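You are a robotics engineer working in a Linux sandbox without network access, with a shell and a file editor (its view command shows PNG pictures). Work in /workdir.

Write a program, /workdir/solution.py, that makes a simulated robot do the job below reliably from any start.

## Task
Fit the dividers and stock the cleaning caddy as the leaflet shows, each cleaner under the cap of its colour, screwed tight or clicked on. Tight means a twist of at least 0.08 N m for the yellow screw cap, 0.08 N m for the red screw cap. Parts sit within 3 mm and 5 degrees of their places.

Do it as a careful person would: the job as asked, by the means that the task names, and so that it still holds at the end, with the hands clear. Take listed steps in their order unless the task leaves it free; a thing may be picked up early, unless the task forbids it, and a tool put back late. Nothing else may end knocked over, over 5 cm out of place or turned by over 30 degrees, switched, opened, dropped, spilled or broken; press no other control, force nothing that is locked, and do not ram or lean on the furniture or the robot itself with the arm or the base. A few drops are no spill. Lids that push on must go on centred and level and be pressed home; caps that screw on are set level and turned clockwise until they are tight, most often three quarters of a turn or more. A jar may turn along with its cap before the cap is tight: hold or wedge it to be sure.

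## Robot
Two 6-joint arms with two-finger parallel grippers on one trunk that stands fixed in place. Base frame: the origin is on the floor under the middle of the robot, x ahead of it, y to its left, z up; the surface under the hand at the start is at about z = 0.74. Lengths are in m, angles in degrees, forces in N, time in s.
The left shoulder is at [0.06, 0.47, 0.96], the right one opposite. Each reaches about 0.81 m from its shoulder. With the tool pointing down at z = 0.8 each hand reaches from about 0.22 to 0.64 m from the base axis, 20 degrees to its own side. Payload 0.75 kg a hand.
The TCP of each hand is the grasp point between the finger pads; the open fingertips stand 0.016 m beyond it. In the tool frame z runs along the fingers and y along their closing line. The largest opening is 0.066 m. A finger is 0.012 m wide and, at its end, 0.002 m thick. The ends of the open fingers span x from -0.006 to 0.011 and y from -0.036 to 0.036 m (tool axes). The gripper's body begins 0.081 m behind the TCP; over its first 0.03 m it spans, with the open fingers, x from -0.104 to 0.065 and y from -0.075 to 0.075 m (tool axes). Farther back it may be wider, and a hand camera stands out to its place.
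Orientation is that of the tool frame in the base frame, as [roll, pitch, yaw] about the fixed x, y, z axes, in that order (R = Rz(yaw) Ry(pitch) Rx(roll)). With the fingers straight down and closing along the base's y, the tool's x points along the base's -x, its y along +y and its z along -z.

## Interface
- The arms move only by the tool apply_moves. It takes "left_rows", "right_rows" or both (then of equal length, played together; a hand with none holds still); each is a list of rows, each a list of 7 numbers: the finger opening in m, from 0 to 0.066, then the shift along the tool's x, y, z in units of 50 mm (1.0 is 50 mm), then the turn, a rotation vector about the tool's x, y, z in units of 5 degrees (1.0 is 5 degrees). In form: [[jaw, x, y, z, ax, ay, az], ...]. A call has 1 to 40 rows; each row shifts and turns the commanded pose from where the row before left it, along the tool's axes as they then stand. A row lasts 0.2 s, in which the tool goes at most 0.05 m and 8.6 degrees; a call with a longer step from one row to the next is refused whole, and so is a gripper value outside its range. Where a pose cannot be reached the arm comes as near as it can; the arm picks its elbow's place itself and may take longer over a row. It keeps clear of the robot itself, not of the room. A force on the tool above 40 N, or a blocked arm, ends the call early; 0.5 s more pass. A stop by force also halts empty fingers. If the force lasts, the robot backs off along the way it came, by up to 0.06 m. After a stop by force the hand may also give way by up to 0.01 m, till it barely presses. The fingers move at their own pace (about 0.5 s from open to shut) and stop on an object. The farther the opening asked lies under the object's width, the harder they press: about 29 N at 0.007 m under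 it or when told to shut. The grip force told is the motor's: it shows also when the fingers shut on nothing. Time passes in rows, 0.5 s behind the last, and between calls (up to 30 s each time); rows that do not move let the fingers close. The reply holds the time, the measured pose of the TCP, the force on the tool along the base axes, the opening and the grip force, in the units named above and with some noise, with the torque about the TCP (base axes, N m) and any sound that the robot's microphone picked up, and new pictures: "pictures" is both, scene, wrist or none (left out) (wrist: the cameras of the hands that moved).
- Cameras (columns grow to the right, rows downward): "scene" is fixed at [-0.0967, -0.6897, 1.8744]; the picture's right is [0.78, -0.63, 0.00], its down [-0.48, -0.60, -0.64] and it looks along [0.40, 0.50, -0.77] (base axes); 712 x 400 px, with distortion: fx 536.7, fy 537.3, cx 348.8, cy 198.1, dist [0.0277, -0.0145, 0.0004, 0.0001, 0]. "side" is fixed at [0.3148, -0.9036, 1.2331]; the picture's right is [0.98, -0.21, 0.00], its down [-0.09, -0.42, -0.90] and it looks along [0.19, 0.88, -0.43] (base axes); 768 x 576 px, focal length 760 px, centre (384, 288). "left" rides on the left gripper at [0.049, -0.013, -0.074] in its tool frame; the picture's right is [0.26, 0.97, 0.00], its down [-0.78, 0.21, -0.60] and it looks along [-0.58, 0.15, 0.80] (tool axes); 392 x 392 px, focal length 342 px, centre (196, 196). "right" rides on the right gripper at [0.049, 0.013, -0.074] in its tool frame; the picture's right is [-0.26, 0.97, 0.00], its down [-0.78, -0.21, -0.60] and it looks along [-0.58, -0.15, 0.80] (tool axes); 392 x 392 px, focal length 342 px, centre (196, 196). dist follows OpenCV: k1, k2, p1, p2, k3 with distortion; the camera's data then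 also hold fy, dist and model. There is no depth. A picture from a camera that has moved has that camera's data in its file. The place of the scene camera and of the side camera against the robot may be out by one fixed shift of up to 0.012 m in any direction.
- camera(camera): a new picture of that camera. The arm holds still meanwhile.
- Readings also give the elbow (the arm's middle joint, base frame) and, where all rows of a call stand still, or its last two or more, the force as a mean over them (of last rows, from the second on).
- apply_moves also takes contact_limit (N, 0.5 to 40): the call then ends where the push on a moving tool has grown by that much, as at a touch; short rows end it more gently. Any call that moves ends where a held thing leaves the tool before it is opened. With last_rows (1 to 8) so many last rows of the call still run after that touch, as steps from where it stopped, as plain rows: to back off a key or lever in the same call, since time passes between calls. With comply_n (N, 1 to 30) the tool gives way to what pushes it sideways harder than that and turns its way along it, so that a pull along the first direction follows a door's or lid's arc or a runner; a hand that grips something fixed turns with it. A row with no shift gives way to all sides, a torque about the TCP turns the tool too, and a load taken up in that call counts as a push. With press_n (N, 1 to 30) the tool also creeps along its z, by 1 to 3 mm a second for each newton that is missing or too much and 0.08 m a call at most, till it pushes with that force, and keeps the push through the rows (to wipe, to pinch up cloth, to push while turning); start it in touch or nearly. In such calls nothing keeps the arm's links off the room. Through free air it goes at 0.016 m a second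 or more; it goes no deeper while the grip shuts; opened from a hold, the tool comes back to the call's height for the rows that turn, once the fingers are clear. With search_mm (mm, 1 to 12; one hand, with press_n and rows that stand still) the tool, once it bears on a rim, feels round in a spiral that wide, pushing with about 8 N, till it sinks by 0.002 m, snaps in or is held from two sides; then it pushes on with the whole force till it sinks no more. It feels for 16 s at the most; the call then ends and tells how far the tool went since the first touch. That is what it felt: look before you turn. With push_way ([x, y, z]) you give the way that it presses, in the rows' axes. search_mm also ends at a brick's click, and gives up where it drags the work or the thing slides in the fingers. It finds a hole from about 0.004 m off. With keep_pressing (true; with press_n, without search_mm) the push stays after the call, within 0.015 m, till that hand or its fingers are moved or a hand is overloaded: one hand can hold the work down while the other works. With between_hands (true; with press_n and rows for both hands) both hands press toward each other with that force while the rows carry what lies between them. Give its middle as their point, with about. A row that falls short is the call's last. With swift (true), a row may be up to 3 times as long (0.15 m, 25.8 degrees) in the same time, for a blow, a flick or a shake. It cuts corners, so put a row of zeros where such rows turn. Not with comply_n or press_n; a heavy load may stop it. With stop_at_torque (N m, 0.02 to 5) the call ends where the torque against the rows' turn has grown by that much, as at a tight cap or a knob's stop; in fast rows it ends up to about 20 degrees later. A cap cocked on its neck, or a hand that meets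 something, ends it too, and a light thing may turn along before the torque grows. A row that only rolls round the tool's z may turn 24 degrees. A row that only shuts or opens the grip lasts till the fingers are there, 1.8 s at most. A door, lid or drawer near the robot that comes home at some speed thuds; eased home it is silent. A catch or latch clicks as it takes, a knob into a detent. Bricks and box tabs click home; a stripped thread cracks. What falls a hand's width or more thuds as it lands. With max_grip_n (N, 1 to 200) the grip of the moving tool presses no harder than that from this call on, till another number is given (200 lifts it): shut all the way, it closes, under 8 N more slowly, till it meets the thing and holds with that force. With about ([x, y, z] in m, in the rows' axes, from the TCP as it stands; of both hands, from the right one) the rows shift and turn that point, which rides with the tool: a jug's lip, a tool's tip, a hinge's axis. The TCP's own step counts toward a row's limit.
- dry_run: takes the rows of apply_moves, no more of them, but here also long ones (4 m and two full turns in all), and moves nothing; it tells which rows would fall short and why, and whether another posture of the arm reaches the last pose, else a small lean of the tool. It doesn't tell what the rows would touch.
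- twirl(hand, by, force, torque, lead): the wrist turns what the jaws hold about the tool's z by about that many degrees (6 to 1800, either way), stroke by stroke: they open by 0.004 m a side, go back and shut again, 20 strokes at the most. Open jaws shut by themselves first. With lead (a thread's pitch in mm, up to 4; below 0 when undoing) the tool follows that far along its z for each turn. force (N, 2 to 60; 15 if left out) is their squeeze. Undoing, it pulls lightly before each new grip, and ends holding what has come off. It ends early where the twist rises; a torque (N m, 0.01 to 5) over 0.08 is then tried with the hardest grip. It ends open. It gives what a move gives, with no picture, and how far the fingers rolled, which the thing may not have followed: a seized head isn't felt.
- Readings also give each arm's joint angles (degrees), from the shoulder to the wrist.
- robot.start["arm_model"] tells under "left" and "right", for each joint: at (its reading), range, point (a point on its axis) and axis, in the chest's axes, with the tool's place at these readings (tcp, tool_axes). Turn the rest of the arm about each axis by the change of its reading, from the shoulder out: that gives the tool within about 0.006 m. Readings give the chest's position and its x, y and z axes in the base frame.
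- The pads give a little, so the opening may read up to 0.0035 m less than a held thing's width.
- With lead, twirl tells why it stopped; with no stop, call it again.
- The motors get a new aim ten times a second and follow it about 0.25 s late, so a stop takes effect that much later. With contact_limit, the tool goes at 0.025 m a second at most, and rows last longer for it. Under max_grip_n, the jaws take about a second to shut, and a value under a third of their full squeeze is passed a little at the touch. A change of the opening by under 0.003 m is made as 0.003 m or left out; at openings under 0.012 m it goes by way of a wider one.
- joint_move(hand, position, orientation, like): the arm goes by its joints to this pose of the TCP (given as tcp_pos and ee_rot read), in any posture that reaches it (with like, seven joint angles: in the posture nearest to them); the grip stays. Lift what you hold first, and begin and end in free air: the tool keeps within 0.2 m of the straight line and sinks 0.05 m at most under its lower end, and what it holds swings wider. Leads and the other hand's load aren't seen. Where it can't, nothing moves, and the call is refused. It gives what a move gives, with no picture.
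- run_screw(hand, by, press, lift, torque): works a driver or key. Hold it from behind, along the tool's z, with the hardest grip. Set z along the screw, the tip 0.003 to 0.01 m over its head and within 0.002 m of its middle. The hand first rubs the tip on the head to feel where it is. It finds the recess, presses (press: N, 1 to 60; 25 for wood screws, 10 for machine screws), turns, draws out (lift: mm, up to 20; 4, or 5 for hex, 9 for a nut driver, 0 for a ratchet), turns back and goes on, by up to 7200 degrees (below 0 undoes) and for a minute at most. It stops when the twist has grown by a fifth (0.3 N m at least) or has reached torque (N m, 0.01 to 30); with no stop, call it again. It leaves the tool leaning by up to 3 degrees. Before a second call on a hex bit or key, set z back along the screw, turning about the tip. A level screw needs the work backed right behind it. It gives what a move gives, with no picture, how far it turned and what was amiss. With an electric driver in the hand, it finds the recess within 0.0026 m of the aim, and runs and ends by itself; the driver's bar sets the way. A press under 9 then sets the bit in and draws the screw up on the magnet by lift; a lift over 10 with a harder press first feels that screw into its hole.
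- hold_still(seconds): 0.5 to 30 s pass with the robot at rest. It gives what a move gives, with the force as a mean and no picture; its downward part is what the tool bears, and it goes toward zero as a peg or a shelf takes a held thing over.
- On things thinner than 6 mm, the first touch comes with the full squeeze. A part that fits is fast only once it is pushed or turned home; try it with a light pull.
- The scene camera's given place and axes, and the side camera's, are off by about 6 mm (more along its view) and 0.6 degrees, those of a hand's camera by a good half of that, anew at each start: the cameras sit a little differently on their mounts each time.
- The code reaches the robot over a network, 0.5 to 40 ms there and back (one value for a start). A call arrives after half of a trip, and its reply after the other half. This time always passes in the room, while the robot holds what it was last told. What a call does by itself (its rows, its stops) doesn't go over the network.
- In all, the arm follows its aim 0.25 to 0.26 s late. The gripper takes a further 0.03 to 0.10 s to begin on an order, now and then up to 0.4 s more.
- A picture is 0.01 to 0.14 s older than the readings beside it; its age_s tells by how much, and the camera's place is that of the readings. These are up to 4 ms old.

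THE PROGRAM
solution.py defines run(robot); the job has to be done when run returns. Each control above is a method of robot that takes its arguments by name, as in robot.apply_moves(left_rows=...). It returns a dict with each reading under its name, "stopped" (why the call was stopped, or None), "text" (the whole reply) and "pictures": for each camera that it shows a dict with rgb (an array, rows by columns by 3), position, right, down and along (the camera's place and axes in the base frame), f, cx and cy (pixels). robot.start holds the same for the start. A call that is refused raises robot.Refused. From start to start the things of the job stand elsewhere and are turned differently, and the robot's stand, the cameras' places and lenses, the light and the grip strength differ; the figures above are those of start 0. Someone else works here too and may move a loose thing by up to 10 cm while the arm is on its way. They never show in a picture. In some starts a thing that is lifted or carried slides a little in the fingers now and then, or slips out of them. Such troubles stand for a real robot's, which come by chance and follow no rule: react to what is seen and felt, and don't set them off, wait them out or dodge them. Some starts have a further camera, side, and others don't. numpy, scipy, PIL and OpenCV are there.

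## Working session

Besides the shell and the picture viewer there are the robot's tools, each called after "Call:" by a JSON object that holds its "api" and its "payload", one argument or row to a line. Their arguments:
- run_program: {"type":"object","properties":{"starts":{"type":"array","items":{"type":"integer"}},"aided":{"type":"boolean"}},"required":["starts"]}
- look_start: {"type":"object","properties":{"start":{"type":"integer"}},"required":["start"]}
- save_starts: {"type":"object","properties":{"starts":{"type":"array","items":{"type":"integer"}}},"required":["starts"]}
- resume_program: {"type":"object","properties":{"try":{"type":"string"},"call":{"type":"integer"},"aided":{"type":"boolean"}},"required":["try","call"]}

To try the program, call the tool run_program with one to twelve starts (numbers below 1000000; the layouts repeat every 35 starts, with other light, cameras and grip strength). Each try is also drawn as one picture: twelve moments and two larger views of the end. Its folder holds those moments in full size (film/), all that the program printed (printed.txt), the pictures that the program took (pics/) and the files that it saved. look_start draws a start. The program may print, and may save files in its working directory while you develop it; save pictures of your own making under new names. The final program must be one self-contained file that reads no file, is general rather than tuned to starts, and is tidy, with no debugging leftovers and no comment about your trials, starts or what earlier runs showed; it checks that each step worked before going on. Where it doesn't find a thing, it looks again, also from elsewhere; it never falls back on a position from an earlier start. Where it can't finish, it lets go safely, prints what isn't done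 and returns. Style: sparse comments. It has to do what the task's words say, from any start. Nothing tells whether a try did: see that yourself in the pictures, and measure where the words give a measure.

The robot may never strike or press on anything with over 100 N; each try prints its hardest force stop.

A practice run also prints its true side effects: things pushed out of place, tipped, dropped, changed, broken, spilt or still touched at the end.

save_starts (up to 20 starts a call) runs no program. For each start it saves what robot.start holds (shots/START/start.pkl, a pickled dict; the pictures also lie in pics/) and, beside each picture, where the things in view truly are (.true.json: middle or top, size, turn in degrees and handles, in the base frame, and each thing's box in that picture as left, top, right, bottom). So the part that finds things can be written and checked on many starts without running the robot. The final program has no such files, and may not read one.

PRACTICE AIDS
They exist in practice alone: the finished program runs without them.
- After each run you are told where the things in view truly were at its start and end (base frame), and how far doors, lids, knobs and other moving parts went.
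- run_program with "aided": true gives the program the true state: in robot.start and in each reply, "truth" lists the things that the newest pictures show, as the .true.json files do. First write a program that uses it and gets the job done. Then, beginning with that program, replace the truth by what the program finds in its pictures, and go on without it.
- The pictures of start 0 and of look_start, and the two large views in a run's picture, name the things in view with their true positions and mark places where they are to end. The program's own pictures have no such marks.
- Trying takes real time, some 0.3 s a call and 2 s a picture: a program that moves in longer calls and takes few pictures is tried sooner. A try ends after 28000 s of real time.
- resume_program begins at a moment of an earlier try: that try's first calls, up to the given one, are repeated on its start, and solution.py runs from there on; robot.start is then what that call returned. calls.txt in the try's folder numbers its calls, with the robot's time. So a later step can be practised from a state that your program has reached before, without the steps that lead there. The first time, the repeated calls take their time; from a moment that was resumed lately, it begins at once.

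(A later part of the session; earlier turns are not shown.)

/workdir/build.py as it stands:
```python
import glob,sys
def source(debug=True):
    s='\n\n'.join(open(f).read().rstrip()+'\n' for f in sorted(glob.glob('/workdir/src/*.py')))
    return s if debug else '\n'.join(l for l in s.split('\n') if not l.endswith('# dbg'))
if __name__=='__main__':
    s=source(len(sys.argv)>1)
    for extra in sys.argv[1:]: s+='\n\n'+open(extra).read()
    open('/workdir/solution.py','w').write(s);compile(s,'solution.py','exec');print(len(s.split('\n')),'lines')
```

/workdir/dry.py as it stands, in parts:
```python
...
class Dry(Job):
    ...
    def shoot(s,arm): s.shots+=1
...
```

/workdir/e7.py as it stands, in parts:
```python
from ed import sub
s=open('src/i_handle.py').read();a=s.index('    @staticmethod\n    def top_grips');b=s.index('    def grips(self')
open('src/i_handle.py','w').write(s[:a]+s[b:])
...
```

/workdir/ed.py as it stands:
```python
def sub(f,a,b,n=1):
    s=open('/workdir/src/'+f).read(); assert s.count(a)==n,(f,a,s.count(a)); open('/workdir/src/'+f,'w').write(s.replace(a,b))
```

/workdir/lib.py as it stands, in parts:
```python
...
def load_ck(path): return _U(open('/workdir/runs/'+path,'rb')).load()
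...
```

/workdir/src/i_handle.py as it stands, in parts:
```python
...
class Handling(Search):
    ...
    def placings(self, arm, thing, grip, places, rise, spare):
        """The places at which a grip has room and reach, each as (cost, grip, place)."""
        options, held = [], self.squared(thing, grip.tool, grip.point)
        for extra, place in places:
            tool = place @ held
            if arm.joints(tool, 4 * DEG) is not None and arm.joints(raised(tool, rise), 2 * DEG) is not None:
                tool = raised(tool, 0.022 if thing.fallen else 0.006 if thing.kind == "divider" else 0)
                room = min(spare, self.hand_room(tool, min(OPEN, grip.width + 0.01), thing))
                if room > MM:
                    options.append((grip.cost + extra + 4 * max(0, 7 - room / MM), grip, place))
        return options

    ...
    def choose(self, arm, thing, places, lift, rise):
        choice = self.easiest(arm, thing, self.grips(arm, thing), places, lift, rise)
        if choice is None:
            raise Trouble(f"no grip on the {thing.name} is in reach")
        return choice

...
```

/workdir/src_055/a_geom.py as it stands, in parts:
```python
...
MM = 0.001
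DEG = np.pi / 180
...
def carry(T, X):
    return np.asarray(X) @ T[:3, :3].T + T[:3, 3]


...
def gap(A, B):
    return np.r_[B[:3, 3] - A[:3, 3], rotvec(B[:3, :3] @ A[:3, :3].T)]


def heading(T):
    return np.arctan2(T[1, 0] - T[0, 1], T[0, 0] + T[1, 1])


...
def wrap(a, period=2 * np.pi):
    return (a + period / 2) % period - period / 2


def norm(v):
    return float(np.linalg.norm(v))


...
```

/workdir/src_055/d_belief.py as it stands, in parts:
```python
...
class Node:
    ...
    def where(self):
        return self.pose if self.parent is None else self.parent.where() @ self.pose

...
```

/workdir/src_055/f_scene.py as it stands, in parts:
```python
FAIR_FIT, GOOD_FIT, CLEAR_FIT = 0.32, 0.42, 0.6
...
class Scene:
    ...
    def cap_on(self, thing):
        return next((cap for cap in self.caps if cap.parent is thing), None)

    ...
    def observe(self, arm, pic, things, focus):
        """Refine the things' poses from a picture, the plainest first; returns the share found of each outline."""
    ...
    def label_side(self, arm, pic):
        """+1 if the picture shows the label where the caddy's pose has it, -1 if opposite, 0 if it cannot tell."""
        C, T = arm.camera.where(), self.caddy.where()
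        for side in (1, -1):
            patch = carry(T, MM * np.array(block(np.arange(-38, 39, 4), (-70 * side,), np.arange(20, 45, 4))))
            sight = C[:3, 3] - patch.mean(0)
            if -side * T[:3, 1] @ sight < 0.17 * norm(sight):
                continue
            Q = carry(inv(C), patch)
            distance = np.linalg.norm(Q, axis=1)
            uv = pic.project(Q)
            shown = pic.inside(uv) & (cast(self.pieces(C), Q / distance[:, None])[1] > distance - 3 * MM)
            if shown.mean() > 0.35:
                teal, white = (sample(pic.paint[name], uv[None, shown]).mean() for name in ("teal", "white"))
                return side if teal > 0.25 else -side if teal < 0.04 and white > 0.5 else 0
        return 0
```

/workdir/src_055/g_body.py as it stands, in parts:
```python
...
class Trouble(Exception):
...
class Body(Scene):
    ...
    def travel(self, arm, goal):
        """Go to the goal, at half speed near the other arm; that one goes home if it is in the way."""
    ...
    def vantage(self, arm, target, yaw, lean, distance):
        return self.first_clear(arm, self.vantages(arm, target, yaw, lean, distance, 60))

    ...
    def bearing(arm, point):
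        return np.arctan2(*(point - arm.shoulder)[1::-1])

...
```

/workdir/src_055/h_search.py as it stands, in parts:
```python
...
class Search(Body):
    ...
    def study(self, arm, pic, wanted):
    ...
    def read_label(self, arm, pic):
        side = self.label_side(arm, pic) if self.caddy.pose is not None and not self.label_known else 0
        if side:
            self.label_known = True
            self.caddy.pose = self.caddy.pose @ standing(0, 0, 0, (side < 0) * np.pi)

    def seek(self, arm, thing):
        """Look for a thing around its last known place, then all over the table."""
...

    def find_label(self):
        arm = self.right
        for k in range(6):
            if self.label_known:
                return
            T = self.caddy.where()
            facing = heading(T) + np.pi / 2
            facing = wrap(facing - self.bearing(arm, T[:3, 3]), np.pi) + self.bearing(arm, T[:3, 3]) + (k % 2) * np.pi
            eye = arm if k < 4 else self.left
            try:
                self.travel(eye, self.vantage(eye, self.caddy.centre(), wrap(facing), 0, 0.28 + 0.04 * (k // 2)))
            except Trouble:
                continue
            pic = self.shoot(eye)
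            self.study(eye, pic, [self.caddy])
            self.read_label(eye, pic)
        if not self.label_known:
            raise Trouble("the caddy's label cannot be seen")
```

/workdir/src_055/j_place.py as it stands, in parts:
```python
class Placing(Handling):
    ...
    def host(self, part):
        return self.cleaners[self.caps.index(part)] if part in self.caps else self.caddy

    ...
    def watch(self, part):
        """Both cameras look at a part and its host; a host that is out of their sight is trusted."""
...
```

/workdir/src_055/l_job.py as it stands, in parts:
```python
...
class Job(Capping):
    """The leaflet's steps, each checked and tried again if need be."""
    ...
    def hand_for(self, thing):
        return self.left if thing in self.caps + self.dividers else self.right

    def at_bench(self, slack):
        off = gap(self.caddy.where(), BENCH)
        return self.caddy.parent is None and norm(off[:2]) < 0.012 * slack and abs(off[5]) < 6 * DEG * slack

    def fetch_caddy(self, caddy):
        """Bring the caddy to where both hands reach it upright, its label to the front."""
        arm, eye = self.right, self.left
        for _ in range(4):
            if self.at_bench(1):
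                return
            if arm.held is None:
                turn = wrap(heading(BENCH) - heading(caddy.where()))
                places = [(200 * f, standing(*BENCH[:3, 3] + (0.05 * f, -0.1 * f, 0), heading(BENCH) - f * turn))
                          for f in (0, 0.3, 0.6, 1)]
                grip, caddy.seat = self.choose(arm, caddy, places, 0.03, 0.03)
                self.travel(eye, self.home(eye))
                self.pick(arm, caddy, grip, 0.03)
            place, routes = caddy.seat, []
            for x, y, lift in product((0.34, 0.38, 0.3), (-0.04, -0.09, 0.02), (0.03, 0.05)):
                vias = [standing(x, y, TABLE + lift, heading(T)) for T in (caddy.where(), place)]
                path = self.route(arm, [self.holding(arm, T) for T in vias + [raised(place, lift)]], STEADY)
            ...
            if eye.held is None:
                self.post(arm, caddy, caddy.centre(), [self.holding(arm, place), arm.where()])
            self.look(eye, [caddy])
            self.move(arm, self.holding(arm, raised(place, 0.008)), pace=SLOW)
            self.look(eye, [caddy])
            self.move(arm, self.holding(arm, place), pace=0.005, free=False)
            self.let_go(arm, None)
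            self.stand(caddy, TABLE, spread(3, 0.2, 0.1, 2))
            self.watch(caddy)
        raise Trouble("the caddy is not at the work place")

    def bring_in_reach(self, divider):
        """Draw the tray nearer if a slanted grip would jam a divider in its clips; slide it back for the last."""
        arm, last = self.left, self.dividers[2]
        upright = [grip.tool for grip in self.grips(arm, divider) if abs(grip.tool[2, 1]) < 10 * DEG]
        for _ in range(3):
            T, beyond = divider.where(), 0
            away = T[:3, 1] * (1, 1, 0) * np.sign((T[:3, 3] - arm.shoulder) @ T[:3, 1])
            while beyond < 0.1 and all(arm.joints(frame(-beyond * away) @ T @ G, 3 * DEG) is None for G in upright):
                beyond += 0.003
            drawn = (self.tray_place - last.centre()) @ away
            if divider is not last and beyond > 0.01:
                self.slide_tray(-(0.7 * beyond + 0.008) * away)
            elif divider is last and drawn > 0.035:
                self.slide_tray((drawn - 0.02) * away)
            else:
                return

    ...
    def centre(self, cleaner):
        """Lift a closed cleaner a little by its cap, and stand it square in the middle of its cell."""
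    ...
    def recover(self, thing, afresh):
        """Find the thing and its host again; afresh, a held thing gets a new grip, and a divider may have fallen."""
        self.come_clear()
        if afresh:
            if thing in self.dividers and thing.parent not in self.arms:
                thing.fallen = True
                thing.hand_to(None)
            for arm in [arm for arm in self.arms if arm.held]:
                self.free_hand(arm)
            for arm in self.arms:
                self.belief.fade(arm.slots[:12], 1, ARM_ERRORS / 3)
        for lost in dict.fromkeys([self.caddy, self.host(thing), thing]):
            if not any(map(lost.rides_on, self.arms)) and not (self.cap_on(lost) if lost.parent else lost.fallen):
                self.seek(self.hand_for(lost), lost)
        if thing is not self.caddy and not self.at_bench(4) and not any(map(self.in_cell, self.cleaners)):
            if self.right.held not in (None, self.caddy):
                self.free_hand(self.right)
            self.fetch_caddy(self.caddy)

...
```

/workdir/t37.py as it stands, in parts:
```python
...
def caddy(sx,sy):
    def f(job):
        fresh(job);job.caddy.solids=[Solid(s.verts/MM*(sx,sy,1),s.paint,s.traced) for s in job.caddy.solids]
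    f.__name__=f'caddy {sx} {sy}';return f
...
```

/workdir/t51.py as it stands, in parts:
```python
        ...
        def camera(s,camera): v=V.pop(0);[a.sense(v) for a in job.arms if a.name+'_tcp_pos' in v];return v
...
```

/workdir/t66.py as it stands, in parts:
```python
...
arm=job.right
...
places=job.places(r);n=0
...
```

```bash
cd /workdir && cat src/d_belief.py src/b_things.py; ls runs | tail -30; cat devrun.py x9.py
```

```text
SLIP = np.array([4 * MM, 0.7 * MM, 6 * MM, 1.5 * DEG, 6 * DEG, 1.5 * DEG])


def lever(R, p):
    """Maps a shift, and a turn about p, both in the axes R, to a twist about the base origin."""
    return np.block([[R, skew(p) @ R], [np.zeros((3, 3)), R]])


class Belief:
    """A Kalman filter over the errors of both arms, of their cameras and of every thing's pose."""

    def __init__(self):
        self.P, self.members = np.zeros((0, 0)), []

    def enrol(self, member, sigmas):
        first = len(self.P)
        self.P = block_diag(self.P, np.diag(sigmas ** 2))
        self.members.append(member)
        return np.arange(first, len(self.P))

    def fade(self, slots, keep, sigmas):
        self.P[slots] *= keep
        self.P[:, slots] *= keep
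        self.P[slots, slots] += sigmas ** 2

    def between(self, camera, node):
        """The node's pose in the camera, how the errors bear on it, and its covariance."""
        C, T = camera.where(), node.where()
        G = np.linalg.solve(lever(C[:3, :3], T[:3, 3]), node.jacobian() - camera.jacobian())
        return inv(C) @ T, G, G @ self.P @ G.T + np.diag(spread(0.1, 0.1, 0.05, 0.05) ** 2)

    def fuse(self, G, S, fit):
        PG, H = self.P @ G.T, fit.information
        change = PG @ np.linalg.solve(S, fit.step)
        self.P -= PG @ np.linalg.solve(np.eye(6) + H @ S, H) @ PG.T
        self.P = (self.P + self.P.T) / 2
        for member in self.members:
            member.correct(change[member.slots])


class Node:
    """An estimated pose, held in the frame of the hand or thing that carries it."""

    label = (0, 0)

    def __init__(self, belief, name, solids=(), pose=None, parent=None, sigmas=np.zeros(6)):
        self.belief, self.name, self.solids, self.pose, self.parent = belief, name, solids, pose, parent
        self.slots = belief.enrol(self, sigmas)

    def where(self):
        return self.pose if self.parent is None else self.parent.where() @ self.pose

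    def jacobian(self):
        J = np.zeros((6, len(self.belief.P))) if self.parent is None else self.parent.jacobian()
        axes = np.eye(3) if self.parent is None else self.parent.where()[:3, :3]
        J[:, self.slots] += lever(axes, self.where()[:3, 3])
        return J

    def correct(self, change):
        if self.pose is not None:
            self.pose = nudge(self.pose, change)

    def loosen(self, sigmas):
        self.belief.fade(self.slots, 1, sigmas)

    def slide(self, share, sigmas=SLIP):
        """Allow for a held thing's slip: it shifts between the pads and swings about the line through them."""
        B = np.linalg.inv(lever(np.eye(3), self.pose[:3, 3])) * sigmas * share
        self.belief.P[np.ix_(self.slots, self.slots)] += B @ B.T

    def put(self, pose, sigmas, parent=None):
        self.pose, self.parent = pose, parent
        self.belief.fade(self.slots, 0, sigmas)

    def hand_to(self, parent):
        T, J, P = self.where(), self.jacobian(), self.belief.P
        if parent is None:
            M = np.linalg.solve(lever(np.eye(3), T[:3, 3]), J)
        else:
            M = np.linalg.solve(lever(parent.where()[:3, :3], T[:3, 3]), J - parent.jacobian())
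            T = inv(parent.where()) @ T
        P[self.slots] = M @ P
        P[:, self.slots] = P @ M.T
        self.pose, self.parent = T, parent


class Thing(Node):
    def __init__(self, belief, name, kind, paint, solids):
        super().__init__(belief, name, solids)
        self.kind, self.paint, self.seat, self.origin = kind, paint, None, None
        self.fast = self.doubted = self.fallen = False
        corners = np.vstack([solid.verts for solid in solids])
        self.half, self.height = corners.max(0)[:2], corners[:, 2].max()
        self.painted = max(solid.verts[:, 2].max() for solid in solids if solid.paint == paint)
        if kind in ("can", "shaker"):
            self.label = 0.4 * self.height, 0.27 * self.height
        self.middle = UP * self.height / 2
        self.radius = np.linalg.norm(corners - self.middle, axis=1).max()

    def rides_on(self, carrier):
        return self.parent is carrier or isinstance(self.parent, Thing) and self.parent.rides_on(carrier)

    def lies(self):
        return self.parent is None and tilt(self.pose) > 60 * DEG

    def corners(self):
        return carry(self.where(), np.vstack([solid.verts for solid in self.solids]))

    def centre(self):
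        return carry(self.where(), self.middle)

    def top(self):
        return carry(self.where(), UP * self.height)
def caddy_shape():
    solids = [Solid(block((-102.6, 102.6), (-67.5, 67.5), (0, 4)), "white", traced=False),
              Solid(block((-44.4, 44.4), (-69.8, -69.5), (15.5, 48.4)), "teal")]
    for s in (1, -1):
        solids += [Solid(block((-105, 105), (s * 66.8, s * 69.5), (0, 62.3)), "white"),
                   Solid(block((s * 102.3, s * 105), (-69.5, 69.5), (0, 62.3)), "white"),
                   Solid(block((s * 105, s * 117.2), (-39.7, 39.7), (58.5, 62)), "white"),
                   Solid(block((s * 96.5, s * 102.6), (-4.5, 4.5), (4, 57)), "white", traced=False)]
        for xs in ((-39, -30), (30, 39)):
            solids.append(Solid(block(xs, (s * 61, s * 67.5), (4, 57)), "white", traced=False))
    return solids


def long_shape():
    teeth = ((-100.8, -36.8), (-32.2, 32.2), (36.8, 100.8))
    return [Solid(block((-100.8, 100.8), (-1.5, 1.5), (0, 27.5)), "teal")] + [
        Solid(block(xs, (-1.5, 1.5), (26, 55.9)), "teal") for xs in teeth]


def short_shape():
    return [Solid(block((-65.4, 65.4), (-1.5, 1.5), (28.3, 55.9)), "teal")] + [
        Solid(block((s * 2.3, s * 65.4), (-1.5, 1.5), (0, 30)), "teal") for s in (1, -1)]


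def rack_shape(clips):
    return [Solid(solid.verts / MM + (0, y, 0), "teal") for divider, y in clips.items() for solid in divider.solids]


def tray_shape():
    """The rim and the clips of the tray that holds the dividers and the caps, about its middle pair of clips."""
    return ([Solid(block((s * 117, s * 125), (-68, 230), (0, 13)), "none") for s in (1, -1)]
            + [Solid(block((-125, 125), ys, (0, 13)), "none") for ys in ((-68, -60), (222, 230))]
            + [Solid(block((s * 34, s * 46), (y - 6, y + 6), (0, 16)), "none") for s in (1, -1) for y in CLIPS])


def bottle_shape(colour):
    body = [rounded(24.6, 2.2, 0), rounded(26.6, 4.2, 2), rounded(26.6, 4.2, 83.8), rounded(23, 1, 87.4)]
    return [Solid(np.vstack(body), colour), Solid(lathe((25, 87.4), (11.7, 101)), colour),
            Solid(lathe((11.7, 101), (11.7, 110.6)), colour), Solid(lathe((10.7, 110.6), (10.7, 110.8)), "metal")]


def can_shape(colour):
    return [Solid(lathe((24.7, 0), (24.7, 101.4), (23.7, 102.4)), colour),
            Solid(lathe((21.2, 102.4), (10.9, 115.4)), "metal"), Solid(lathe((5.2, 115.4), (5.2, 125)), "metal")]


def shaker_shape(colour):
    return [Solid(lathe((26.7, 0), (26.7, 84.1), (25.7, 85.1)), colour),
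            Solid(lathe((23.3, 85.1), (23.3, 94), (22.3, 95)), "metal")]


def cap_shape(colour, radius, height):
    return [Solid(lathe((radius, 0), (radius, height - 0.6), (radius - 0.6, height)), colour)]


@lru_cache(maxsize=None)
def finger_shapes(jaw, traced):
    y = jaw / MM / 2
    tips = [Solid(block((-1.35, 8.28), (s * y, s * (y + 2.63)), (14.9,))
                  + block((-22.7, 20.5), (s * (y + 5.8), s * (y + 28.1)), (-45,)), "dark", traced) for s in (1, -1)]
    return tips + [Solid(block((-25, 25), (s * (y + 5), s * (y + 36)), (-45, -66)), "dark", False) for s in (1, -1)]


GRIPPER = [Solid(block(*spans), "dark", False) for spans in (
    ((-25, 25), (-75, 75), (-115, -78)), ((25, 68), (-25, 25), (-102, -80)),
    ((-115, -25), (-22, 22), (-160, -100)), ((-30, 30), (-35, 35), (-230, -115)))]
ROBOT_STAND = Solid(block((-300, 190), (-700, 700), (600, 823)), "none", False)
KEEP_OUT = Solid(block((-300, 190), (-700, 700), (600, 845)), "none", False)

# the leaflet's plan, seen from the label: colour, kind, column and row, in the order of its steps
STOCK = (("yellow", "bottle", -1, 1), ("blue", "can", 0, 1), ("orange", "can", 1, 1),
         ("green", "shaker", -1, -1), ("purple", "shaker", 0, -1), ("red", "bottle", 1, -1))
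CELL = (69 * MM, 34 * MM)
CADDY_FLOOR = 4 * MM
CADDY_RIM = 62 * MM
TRAY = 4 * MM
CLIPS = (-40, 0, 40)
CLEANER_SHAPES = {"bottle": bottle_shape, "can": can_shape, "shaker": shaker_shape}
CAP_SIZES = {"bottle": (17.5, 19.0), "can": (24.9, 31.8), "shaker": (27.4, 14.9)}
# how high a cap's foot stands on its cleaner when it is laid on, and when it is fast
CAP_RESTS = {"bottle": 104 * MM, "can": 101 * MM, "shaker": 87.3 * MM}
CAP_SEATS = {"bottle": 98.3 * MM, "can": 100 * MM, "shaker": 86.3 * MM}
052_start6001
052_start6002
052_start6003
052_start6004
052_start6005
052_start6006
052_start6007
052_start6008
052_start6009
052_start6010
052_start6011
052_start6012
053_start6011
054_start4070
054_start4071
054_start4072
055_start6013
055_start6014
055_start6015
055_start6016
055_start6017
055_start6018
055_start6019
055_start6020
055_start6021
055_start6022
055_start6023
055_start6024
056_start6018
056_start6020
import pickle,time,os,sys
from PIL import Image,ImageDraw
np.set_printoptions(suppress=True,linewidth=200,formatter={'float':lambda x:'%6.2f'%x})
U=np.repeat([MM,DEG],3)
_src=open('/workdir/lib.py').read();exec(_src[_src.index('def tname'):_src.index('class _U')])
class Logged:
    def __init__(s,robot,n=0): s.robot=robot;s.start=robot.start;s.Refused=robot.Refused;s.n=n;s.L=[('start',{},robot.start)];s.last=robot.start;s.truth={};s.note(robot.start)
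    def note(s,r):
        s.last=r
    def __getattr__(s,name):
        def f(**kw):
            r=getattr(s.robot,name)(**kw);s.n+=1;s.L.append((name,kw,r));s.note(r)
            odd=[l for l in r['text'].split('\n') if l and not l.startswith(('left_','right_','chest','t:')) and 'joints allow' not in l and not(name=='camera' and 'png' in l)]
            if name!='camera':
                odd=[l for l in odd if not l.startswith(('stops so far','stopped:'))]
                hs=[h for h in('left','right') if h+'_rows' in kw or kw.get('hand')==h]
                print(f"[{s.n}] {r['t']:.0f}s",name if name!='apply_moves' else max(len(kw.get(h+'_rows',())) for h in hs),{k:v for k,v in kw.items() if 'rows' not in k and name!='joint_move' and k!='max_grip_n'} or '',*[f"{h[0]} {r[h+'_tcp_pos']} w{r[h+'_grip_width']} g{r[h+'_grasp_force']} F{r[h+'_contact_force']}" for h in hs],r['stopped'] or '',odd or '')
            return r
        return f
def instrument(cls):
    obs,mv=cls.observe,cls.move
    def observe(s,arm,pic,things,focus):
        sh=obs(s,arm,pic,things,focus);print(f'   [{s.robot.n}] {arm.name} sees',' '.join(f"{t.name.replace(' ','_')[:10]}:{v:.2f}" for t,v in sh.items()))
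        if SAVE:
            im=overlay(s,arm,pic,1.25);ImageDraw.Draw(im).text((3,3),f'{s.robot.n} {arm.name}',fill=(255,0,0));os.makedirs('ov',exist_ok=True);im.save(f'ov/{s.robot.n:03d}{arm.name[0]}.jpg',quality=90)
        return sh
    def move(s,arm,*goals,**kw):
        mv(s,arm,*goals,**kw);print('        miss',gap(goals[-1],arm.where())/U,'sag',arm.sag/DEG)
    cls.observe,cls.move=observe,move
SAVE=True
class _P(pickle.Pickler):
    def persistent_id(s,o):
        if isinstance(o,type) and globals().get(o.__name__) is o and o.__module__==_P.__module__: return o.__name__
        if isinstance(o,Logged): return 'None'
class _U(pickle.Unpickler):
    def persistent_load(s,n): return globals().get(n)
def checkpoint(job,tag):
    _P(open(f'ck_{tag}.pkl','wb')).dump((job.robot.n,job));print('=== checkpoint',tag,'call',job.robot.n)
def restore(robot,path):
    n,job=_U(open('/workdir/runs/'+path,'rb')).load();job.robot=Logged(robot,n);return job
def dump(job):
    for k in range(0,len(job.robot.L),60): pickle.dump(job.robot.L[k:k+60],open('log_%04d.pkl'%k,'wb'))
def tr(job,*names):
    if 'truth' not in job.robot.start: return
    r=job.robot.robot.camera(camera='scene');job.robot.n+=1;job.robot.L.append(('camera',{},r))
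    for t in r.get('truth',()):
        if any(n in t['name'] for n in names): print('      TRUE',*[v if k in('name','centre') else f'{k}={v}' for k,v in t.items() if k not in('box','size','handles')])

def judge(job):
    if 'truth' not in job.robot.start: return
    T={}
    for c in('scene','left','right'):
        r=job.robot.robot.camera(camera=c);job.robot.n+=1;job.robot.L.append(('camera',{},r))
        for t in r.get('truth',()): T[(t['name'],tuple(t['centre']))]=t
    c=[t for t in T.values() if 'caddy' in t['name']][0];F=standing(*c['centre'][:2],TABLE,c['yaw']*DEG)
    print('JUDGE caddy',c['centre'],c['yaw'],'est',job.caddy.centre(),heading(job.caddy.where())/DEG)
    for t in T.values():
        p=carry(inv(F),t['centre'])/MM
        if norm(p[:2])<130 and t is not c: print('JUDGE  %-18s'%t['name'],p,'yaw',int(wrap(t['yaw']-c['yaw'],360)),'tilt',t['tilt'],'foot',round((t['foot_top_z'][0]-TABLE)/MM))
# the whole job, logged to full.txt
_out=sys.stdout
def say(*a): print(*a);print(*a,file=_out)
_follow,_attempt,_centred=Job.follow,Job.attempt,Job.centred
PLAN={};DROPS=2
def truth(s):
    T={}
    for c in('scene','left','right'):
        r=s.robot.robot.camera(camera=c);s.robot.n+=1;s.robot.L.append(('camera',{},{}))
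        for t in r.get('truth',()): T[(t['name'],tuple(t['centre']))]=t
    return list(T.values())
def attempt(s,step,thing):
    checkpoint(s,'%03d'%s.robot.n);ok=_attempt(s,step,thing)
    (print if ok else say)('===',step.__name__,thing.name,ok,'call',s.robot.n)
    return ok
def compare(s):
    T=truth(s);c=[t for t in T if 'caddy' in t['name'] or 'divider' in t['name']];F=standing(*np.mean([t['centre'] for t in c],0)[:2],TABLE,[t for t in c if 'caddy' in t['name']][0]['yaw']*DEG)
    for cl,(_,_,col,row) in zip(s.cleaners,STOCK):
        for t in T:
            if t['name']==cl.name and len(c)==4: print('CMP',cl.name,*(s.caddy.where()[:3,:3].T@s.off_cell(cl)[:3]/MM)[:2].round(2),*((carry(inv(F),t['centre'])[:2]-(col*CELL[0],row*CELL[1]))/MM).round(2))
Job.attempt=attempt
def run(robot):
    sys.stdout=open('full.txt','w');instrument(Job);job=Job(Logged(robot));job.rng=rng=np.random.default_rng(int(abs(robot.start['left_tcp_pos'][0])*1e4))
    try:
        undone=job.work()
        if undone: say('UNDONE',undone)
        judge(job);compare(job)
    finally:
        dump(job);sys.stdout.close();sys.stdout=_out
        import collections
        print(dict(collections.Counter(l.strip()[9:70] for l in open('full.txt') if l.startswith('trouble'))))
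```

```bash
cd /workdir && for s in 6013 6016 6019; do echo == $s; cat runs/055_start$s/printed.txt | head -20; head -60 runs/055_start$s/calls.txt | cut -c1-110; done
```

```text
== 6013
trouble: the caddy is not where it was
the caddy is stocked
1 3.4 s apply_moves
2 3.4 s camera
3 3.4 s camera
4 5.8 s apply_moves
5 5.8 s camera
6 5.8 s camera
7 7.8 s apply_moves
8 7.8 s camera
9 7.8 s camera
10 10.2 s apply_moves
11 10.2 s camera
12 10.2 s camera
13 19.9 s apply_moves
14 24.9 s apply_moves
15 24.9 s camera
16 25.7 s apply_moves
17 26.8 s apply_moves
18 27.5 s joint_move
19 28.2 s apply_moves
20 29.0 s apply_moves
21 30.6 s apply_moves
22 31.3 s joint_move
23 32.0 s apply_moves
24 36.3 s apply_moves
25 36.3 s camera
26 37.5 s apply_moves
27 39.6 s apply_moves
28 39.6 s camera
29 40.8 s apply_moves
30 41.9 s apply_moves
31 43.0 s apply_moves
32 44.1 s apply_moves
33 53.8 s apply_moves
34 56.4 s apply_moves
35 56.4 s camera
36 58.0 s apply_moves
37 58.0 s camera
38 59.0 s apply_moves
39 60.3 s apply_moves
40 61.6 s apply_moves
41 62.7 s apply_moves
42 62.7 s camera
43 62.8 s camera
44 68.0 s apply_moves
45 68.0 s camera
46 69.0 s apply_moves
47 70.1 s apply_moves
48 71.2 s apply_moves
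49 72.1 s apply_moves
50 73.2 s apply_moves
51 78.2 s apply_moves
52 84.3 s apply_moves
53 84.3 s camera
54 84.4 s camera
55 85.5 s apply_moves
56 85.5 s camera
57 85.6 s camera
58 89.6 s apply_moves
59 89.6 s camera
60 89.7 s camera
== 6016
trouble: the caddy is not where it was
trouble: the short divider 2 does not go down
trouble: the short divider 2 does not go down
the caddy is stocked
1 1.6 s apply_moves
2 1.6 s camera
3 1.6 s camera
4 4.0 s apply_moves
5 4.0 s camera
6 4.0 s camera
7 5.9 s apply_moves
8 5.9 s camera
9 5.9 s camera
10 8.3 s apply_moves
11 8.3 s camera
12 8.3 s camera
13 18.3 s apply_moves
14 21.4 s apply_moves
15 21.4 s camera
16 22.3 s apply_moves
17 23.5 s apply_moves
18 24.2 s joint_move
19 24.9 s apply_moves
20 25.6 s apply_moves
21 27.0 s apply_moves
22 27.7 s joint_move
23 28.4 s apply_moves
24 30.6 s apply_moves
25 30.6 s camera
26 31.8 s apply_moves
27 36.2 s apply_moves
28 36.2 s camera
29 37.2 s apply_moves
30 38.5 s apply_moves
31 40.0 s apply_moves
32 41.7 s apply_moves
33 42.6 s apply_moves
34 43.7 s apply_moves
35 51.4 s apply_moves
36 53.8 s apply_moves
37 53.9 s camera
38 55.3 s apply_moves
39 55.3 s camera
40 56.4 s apply_moves
41 57.3 s apply_moves
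42 58.6 s apply_moves
43 59.5 s apply_moves
44 59.5 s camera
45 59.7 s camera
46 64.8 s apply_moves
47 64.8 s camera
48 65.8 s apply_moves
49 67.1 s apply_moves
50 68.6 s apply_moves
51 70.3 s apply_moves
52 71.3 s apply_moves
53 72.4 s apply_moves
54 73.5 s apply_moves
55 79.5 s apply_moves
56 85.9 s apply_moves
57 85.9 s camera
58 86.0 s camera
59 87.4 s apply_moves
60 88.7 s apply_moves
== 6019
trouble: the caddy is not where it was
trouble: the long divider does not go down
trouble: the yellow cap does not come over its place
the caddy is stocked
1 1.8 s apply_moves
2 1.9 s camera
3 1.9 s camera
4 4.3 s apply_moves
5 4.3 s camera
6 4.4 s camera
7 6.3 s apply_moves
8 6.4 s camera
9 6.4 s camera
10 8.8 s apply_moves
11 8.8 s camera
12 8.9 s camera
13 18.7 s apply_moves
14 21.9 s apply_moves
15 21.9 s camera
16 22.9 s apply_moves
17 24.1 s apply_moves
18 24.8 s joint_move
19 25.6 s apply_moves
20 26.3 s apply_moves
21 27.7 s apply_moves
22 28.5 s joint_move
23 29.2 s apply_moves
24 31.6 s apply_moves
25 31.7 s camera
26 32.9 s apply_moves
27 38.0 s apply_moves
28 38.0 s camera
29 39.1 s apply_moves
30 40.4 s apply_moves
31 42.0 s apply_moves
32 43.5 s apply_moves
33 44.5 s apply_moves
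34 45.6 s apply_moves
35 54.2 s apply_moves
36 57.0 s apply_moves
37 57.1 s camera
38 59.0 s apply_moves
39 59.1 s camera
40 60.5 s apply_moves
41 61.9 s apply_moves
42 63.2 s apply_moves
43 64.2 s apply_moves
44 64.2 s camera
45 64.4 s camera
46 69.3 s apply_moves
47 69.4 s camera
48 70.8 s apply_moves
49 71.9 s apply_moves
50 74.1 s apply_moves
51 75.8 s apply_moves
52 76.8 s apply_moves
53 77.7 s apply_moves
54 78.9 s apply_moves
55 84.7 s apply_moves
56 91.4 s apply_moves
57 91.4 s camera
58 91.7 s camera
59 93.1 s apply_moves
60 93.1 s camera
```

```bash
cd /workdir && cat ed.py && python3 - <<'E'
from ed import sub
sub('i_handle.py','''                if room > MM:
                    options.append((grip.cost + extra + 4 * max(0, 7 - room / MM), grip, place))
''','''                if room > (-5 * MM if thing in self.cleaners else MM):  # at need, the fingers nudge a neighbour
                    options.append((grip.cost + extra + 4 * max(0, 7 - room / MM) + 150 * (room < MM), grip, place))
''')
s=open('src/h_search.py').read()
i=s.index('    def find_label(self):')
s=s[:i]+'''    def seek_caddy(self):
        """Whoever has moved the caddy may also have turned it round."""
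        before = self.caddy.where()
        self.seek(self.right, self.caddy)
        moved = gap(before, self.caddy.where())
        if norm(moved[:2]) > 0.015 or abs(moved[5]) > 10 * DEG:
            self.label_known = False
        self.find_label()

    def find_label(self):
        """Look at the caddy's long walls until one of them tells where the label is."""
        for eye, distance, turn in product((self.right, self.left), (0.28, 0.34), (0, np.pi)):
            if self.label_known or eye.held:
                continue
            ahead = self.bearing(eye, self.caddy.centre())
            facing = ahead + wrap(heading(self.caddy.where()) + np.pi / 2 - ahead, np.pi) + turn
            try:
                self.travel(eye, self.vantage(eye, self.caddy.centre(), wrap(facing), 0, distance))
            except Trouble:
                continue
            pic = self.shoot(eye)
            if self.study(eye, pic, [self.caddy]).get(self.caddy, 0) > GOOD_FIT:
                self.read_label(eye, pic)
'''
open('src/h_search.py','w').write(s)
E
grep -n "label" src/l_job.py; cat t66.py | head -30; cat x12.py; cat dry.py
```

```text
def sub(f,a,b,n=1):
    s=open('/workdir/src/'+f).read(); assert s.count(a)==n,(f,a,s.count(a)); open('/workdir/src/'+f,'w').write(s.replace(a,b))
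18:        """Bring the caddy to where both hands reach it upright, its label to the front."""
243:        self.find_label()
exec(open('lib.py').read())
import glob
for f in sorted(glob.glob('runs/056_start6020/ck_*'))[1:]:
    _,job=load_ck(f[5:]);r=job.cleaners[5];print(f[-7:-4],r.pose[:3,3]/MM,tilt(r.pose)/DEG,heading(r.pose)/DEG,job.right.errors[:6]/DEG)
arm=job.right
for t in job.things: print(t.name,t.centre()/MM,round(tilt(t.where())/DEG),t.doubted,t.parent and t.parent.name)
places=job.places(r);n=0
for g in job.ranked(r,job.grips(arm,r))[:40]:
    tool=job.taking(r,g);held=job.squared(r,g.tool,g.point)
    print('%.0f'%g.cost,arm.joints(tool,3*DEG) is not None,'%.1f'%(job.hand_room(tool,g.opening,r)/MM),[(arm.joints(p@held,4*DEG) is not None,arm.joints(raised(p@held,.075),2*DEG) is not None,round(job.hand_room(p@held,min(OPEN,g.width+.01),r)/MM,1)) for _,p in places])
# stop before the caps
_steps=Job.steps
def steps(s):
    for st in _steps(s):
        if st[1] in s.caps: return
        yield st
Job.steps=steps
ATTEMPTS=5
# python3 dry.py starts... : the whole job on perfect kinematics and sight; reports near misses
from lib import *
import io,contextlib,collections
class Fake:
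    Refused=KeyError
class Dry(Job):
    def survey(s):
        T=TR.truth(s.n);T=list(T.values()) if isinstance(T,dict) else T;shorts=sorted([t for t in T if t['name'].startswith('short')],key=lambda t:-t['centre'][0])
        for th in s.things:
            t=shorts[int(th.name[-1])-1] if th.name.startswith('short') else [t for t in T if tname(t['name'])==th.name][0]
            th.pose=standing(*t['centre'][:2],t['foot_top_z'][0],t['yaw']*DEG)
        s.label_known=True;s.rack.pose=standing(*s.dividers[1].pose[:3,3],np.pi/2)
        for k in range(4): s.follow({arm:s.way_to(arm,s.overview(arm,*SURVEY[arm.name][k])) for arm in s.arms})
    def follow(s,paths,free=True):
        who=[f for f in (sys._getframe(k).f_code.co_name for k in (1,2,3))]
        n=max(map(len,paths.values()));s.rows+=n+3
        for k in range(n):
            for arm,path in paths.items(): arm.q=path[min(k,len(path)-1)];arm.read=arm.chain(arm.q)[0];arm.width=arm.width if arm.held else arm.jaw
            for arm in paths:
                o=s.other(arm);pts=carry(arm.where(),np.vstack([hand_skin(round(arm.width,3)),s.load_skin(arm,0.01)]));loc=carry(inv(o.where()),pts)
                d=min(x.distance(loc) for x in finger_shapes(round(o.width,3),False)+GRIPPER)
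                if d<0.015: print('NEAR',s.step,arm.name,k,n,round(d*1e3),'balls %.0f'%(s.apart(arm,arm.where())/MM),arm.where()[:3,3],o.where()[:3,3])
                if d<0.015: s.notes[(s.step,'ARM',arm.name,*who)]=min(round(d*1e3),s.notes.get((s.step,'ARM',arm.name,*who),99))
                if 'travel' in who or who[0]=='fetch_caddy':
                    d=s.room(pts,s.load_of(arm))
                    if d<0.004 and 'centre' not in s.step: s.notes[(s.step,'THING',arm.name,*who)]=min(round(d*1e3),s.notes.get((s.step,'THING',arm.name,*who),99))
        for arm in paths:
            if norm(arm.where()[:3,3]-s.home(arm)[:3,3])<0.01 and who[1] in('bring','post'): s.notes[(s.step,'HOME',arm.name,*who)]=0
    def take_aim(s,arm): pass
    def shoot(s,arm): s.shots+=1
    def observe(s,arm,pic,things,focus):
        for t in s.things: t.doubted=False
        return {t:1 for t in s.things}
    def seek(s,arm,thing): s.travel(arm,s.overview(arm,*thing.centre()[:2]));s.observe(0,0,0,0)
    def slide_tray(s,shift):
        for t in [t for t in s.loose(s.caps) if t.pose[2,3]>.742]: t.pose=frame(shift)@t.pose
        Job.slide_tray(s,shift)
    def pick(s,arm,thing,grip,lift): s.w=grip.width;Job.pick(s,arm,thing,grip,lift)
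    def jaws(s,arm,opening,**k): arm.jaw=min(opening,OPEN);arm.width=arm.jaw or s.w
    def press(s,*a): s.heard='snap';Job.press(s,*a)
    def call(s,control,**k):
        s.left.width=0.043;s.move(s.left,s.left.where()@frame(R=about(2,STROKE)));return {'stopped':'torque asked'}
    def attempt(s,step,thing): s.step=step.__name__+' '+thing.name;return Job.attempt(s,step,thing)
import lib;lib.tr=lambda *a:None
for n in map(int,sys.argv[1:]):
    r=Fake();r.start=TR.start(n);job=Dry(r);job.n=n;job.notes={};job.rows=job.shots=0;t0=time.time();out=io.StringIO()
    with contextlib.redirect_stdout(out): undone=job.work()
    open(f'v/dry{n}.txt','w').write(out.getvalue())
    print(n,undone[:1],'rows',job.rows,'shots',job.shots,'%.0fs'%(time.time()-t0),[l for l in out.getvalue().split('\n') if 'trouble' in l][:3])
    for k,v in job.notes.items(): print('    ',*k,v)
```

```bash
cd /workdir && python3 - <<'E'
from ed import sub
sub('l_job.py','''        for _ in range(4):
            if self.at_bench(1):
                return
            if arm.held is None:
                turn =''','''        for _ in range(4):
            if arm.held is None:
                self.find_label()
                if self.at_bench(1) and self.label_known:
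                    return
                turn =''')
sub('l_job.py','''            self.watch(caddy)
        raise Trouble("the caddy is not at the work place")''','''            self.watch(caddy)
            self.label_known &= not self.at_bench(1)  # it is read once more before the stocking
        raise Trouble("the caddy is not at the work place with its label to the front")''')
sub('l_job.py','''        self.find_label()
        self.tray_place''','''        self.tray_place''')
sub('l_job.py','''        for lost in dict.fromkeys([self.caddy, self.host(thing), thing]):
            if not any(map(lost.rides_on, self.arms)) and not (self.cap_on(lost) if lost.parent else lost.fallen):
                self.seek(self.hand_for(lost), lost)
''','''        if self.caddy.parent is None:
            self.seek_caddy()
        for lost in [lost for lost in (self.host(thing), thing) if lost is not self.caddy]:
            if not any(map(lost.rides_on, self.arms)) and not (self.cap_on(lost) if lost.parent else lost.fallen):
                self.seek(self.hand_for(lost), lost)
''')
sub('f_scene.py','''                return side if teal > 0.25''','''                print('   label',arm.name,side,'shown %.2f teal %.2f white %.2f'%(shown.mean(),teal,white))  # dbg
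                return side if teal > 0.25''')
s=open('dry.py').read()
s=s.replace("    def seek(s,arm,thing)","    def study(s,arm,pic,wanted): return s.observe(0,0,0,0)\n    def read_label(s,arm,pic):\n        C,T=arm.camera.where(),s.caddy.where();p=carry(T,(0,-.07,.032));d=C[:3,3]-p;s.notes[('label',arm.name,str(C[:3,3].round(2)))]=round(-T[:3,1]@d/norm(d),2);s.label_known=True\n    def seek(s,arm,thing)")
open('dry.py','w').write(s)
E
python3 build.py devrun.py x9.py; python3 dry.py 0 27 6; python3 t66.py | tail -5;  python3 - <<'E'
exec(open('/workdir/lib.py').read())
_,job=load_ck('056_start6020/ck_334.pkl');r=job.cleaners[5];t=time.time()
g,p=job.choose(job.right,r,job.places(r),0.03,0.075);print(g.cost,time.time()-t)
E
```

```text
2727 lines
0 [] rows 2507 shots 170 30s []
     label right [  0.14   0.07   1.00] 0.37
27 [] rows 2584 shots 167 31s []
     label right [  0.14   0.07   1.00] 0.37
6 [] rows 2439 shots 166 29s []
     label right [  0.14   0.07   1.00] 0.37
30 True 40.0 [(True, True, np.float64(-3.1)), (True, True, np.float64(0.7)), (True, True, np.float64(0.8))]
31 True 40.0 [(True, True, np.float64(-4.4)), (True, True, np.float64(-1.4)), (True, True, np.float64(-1.5))]
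31 True 40.0 [(True, True, np.float64(-3.1)), (True, True, np.float64(0.8)), (True, True, np.float64(0.7))]
32 False 40.0 [(True, True, np.float64(-1.4)), (True, True, np.float64(-3.2)), (True, True, np.float64(-3.2))]
32 True 40.0 [(True, True, np.float64(0.5)), (True, True, np.float64(-3.0)), (True, True, np.float64(-3.0))]
7.491962845884838 1.897261142730713
```

```bash
cd /workdir && cat > x13.py <<'E'
# stop after the caddy
_steps=Job.steps
def steps(s):
    for st in _steps(s):
        if st[1] in s.dividers: return
        yield st
Job.steps=steps
E
python3 build.py devrun.py x13.py x9.py
```

```text
2736 lines
```

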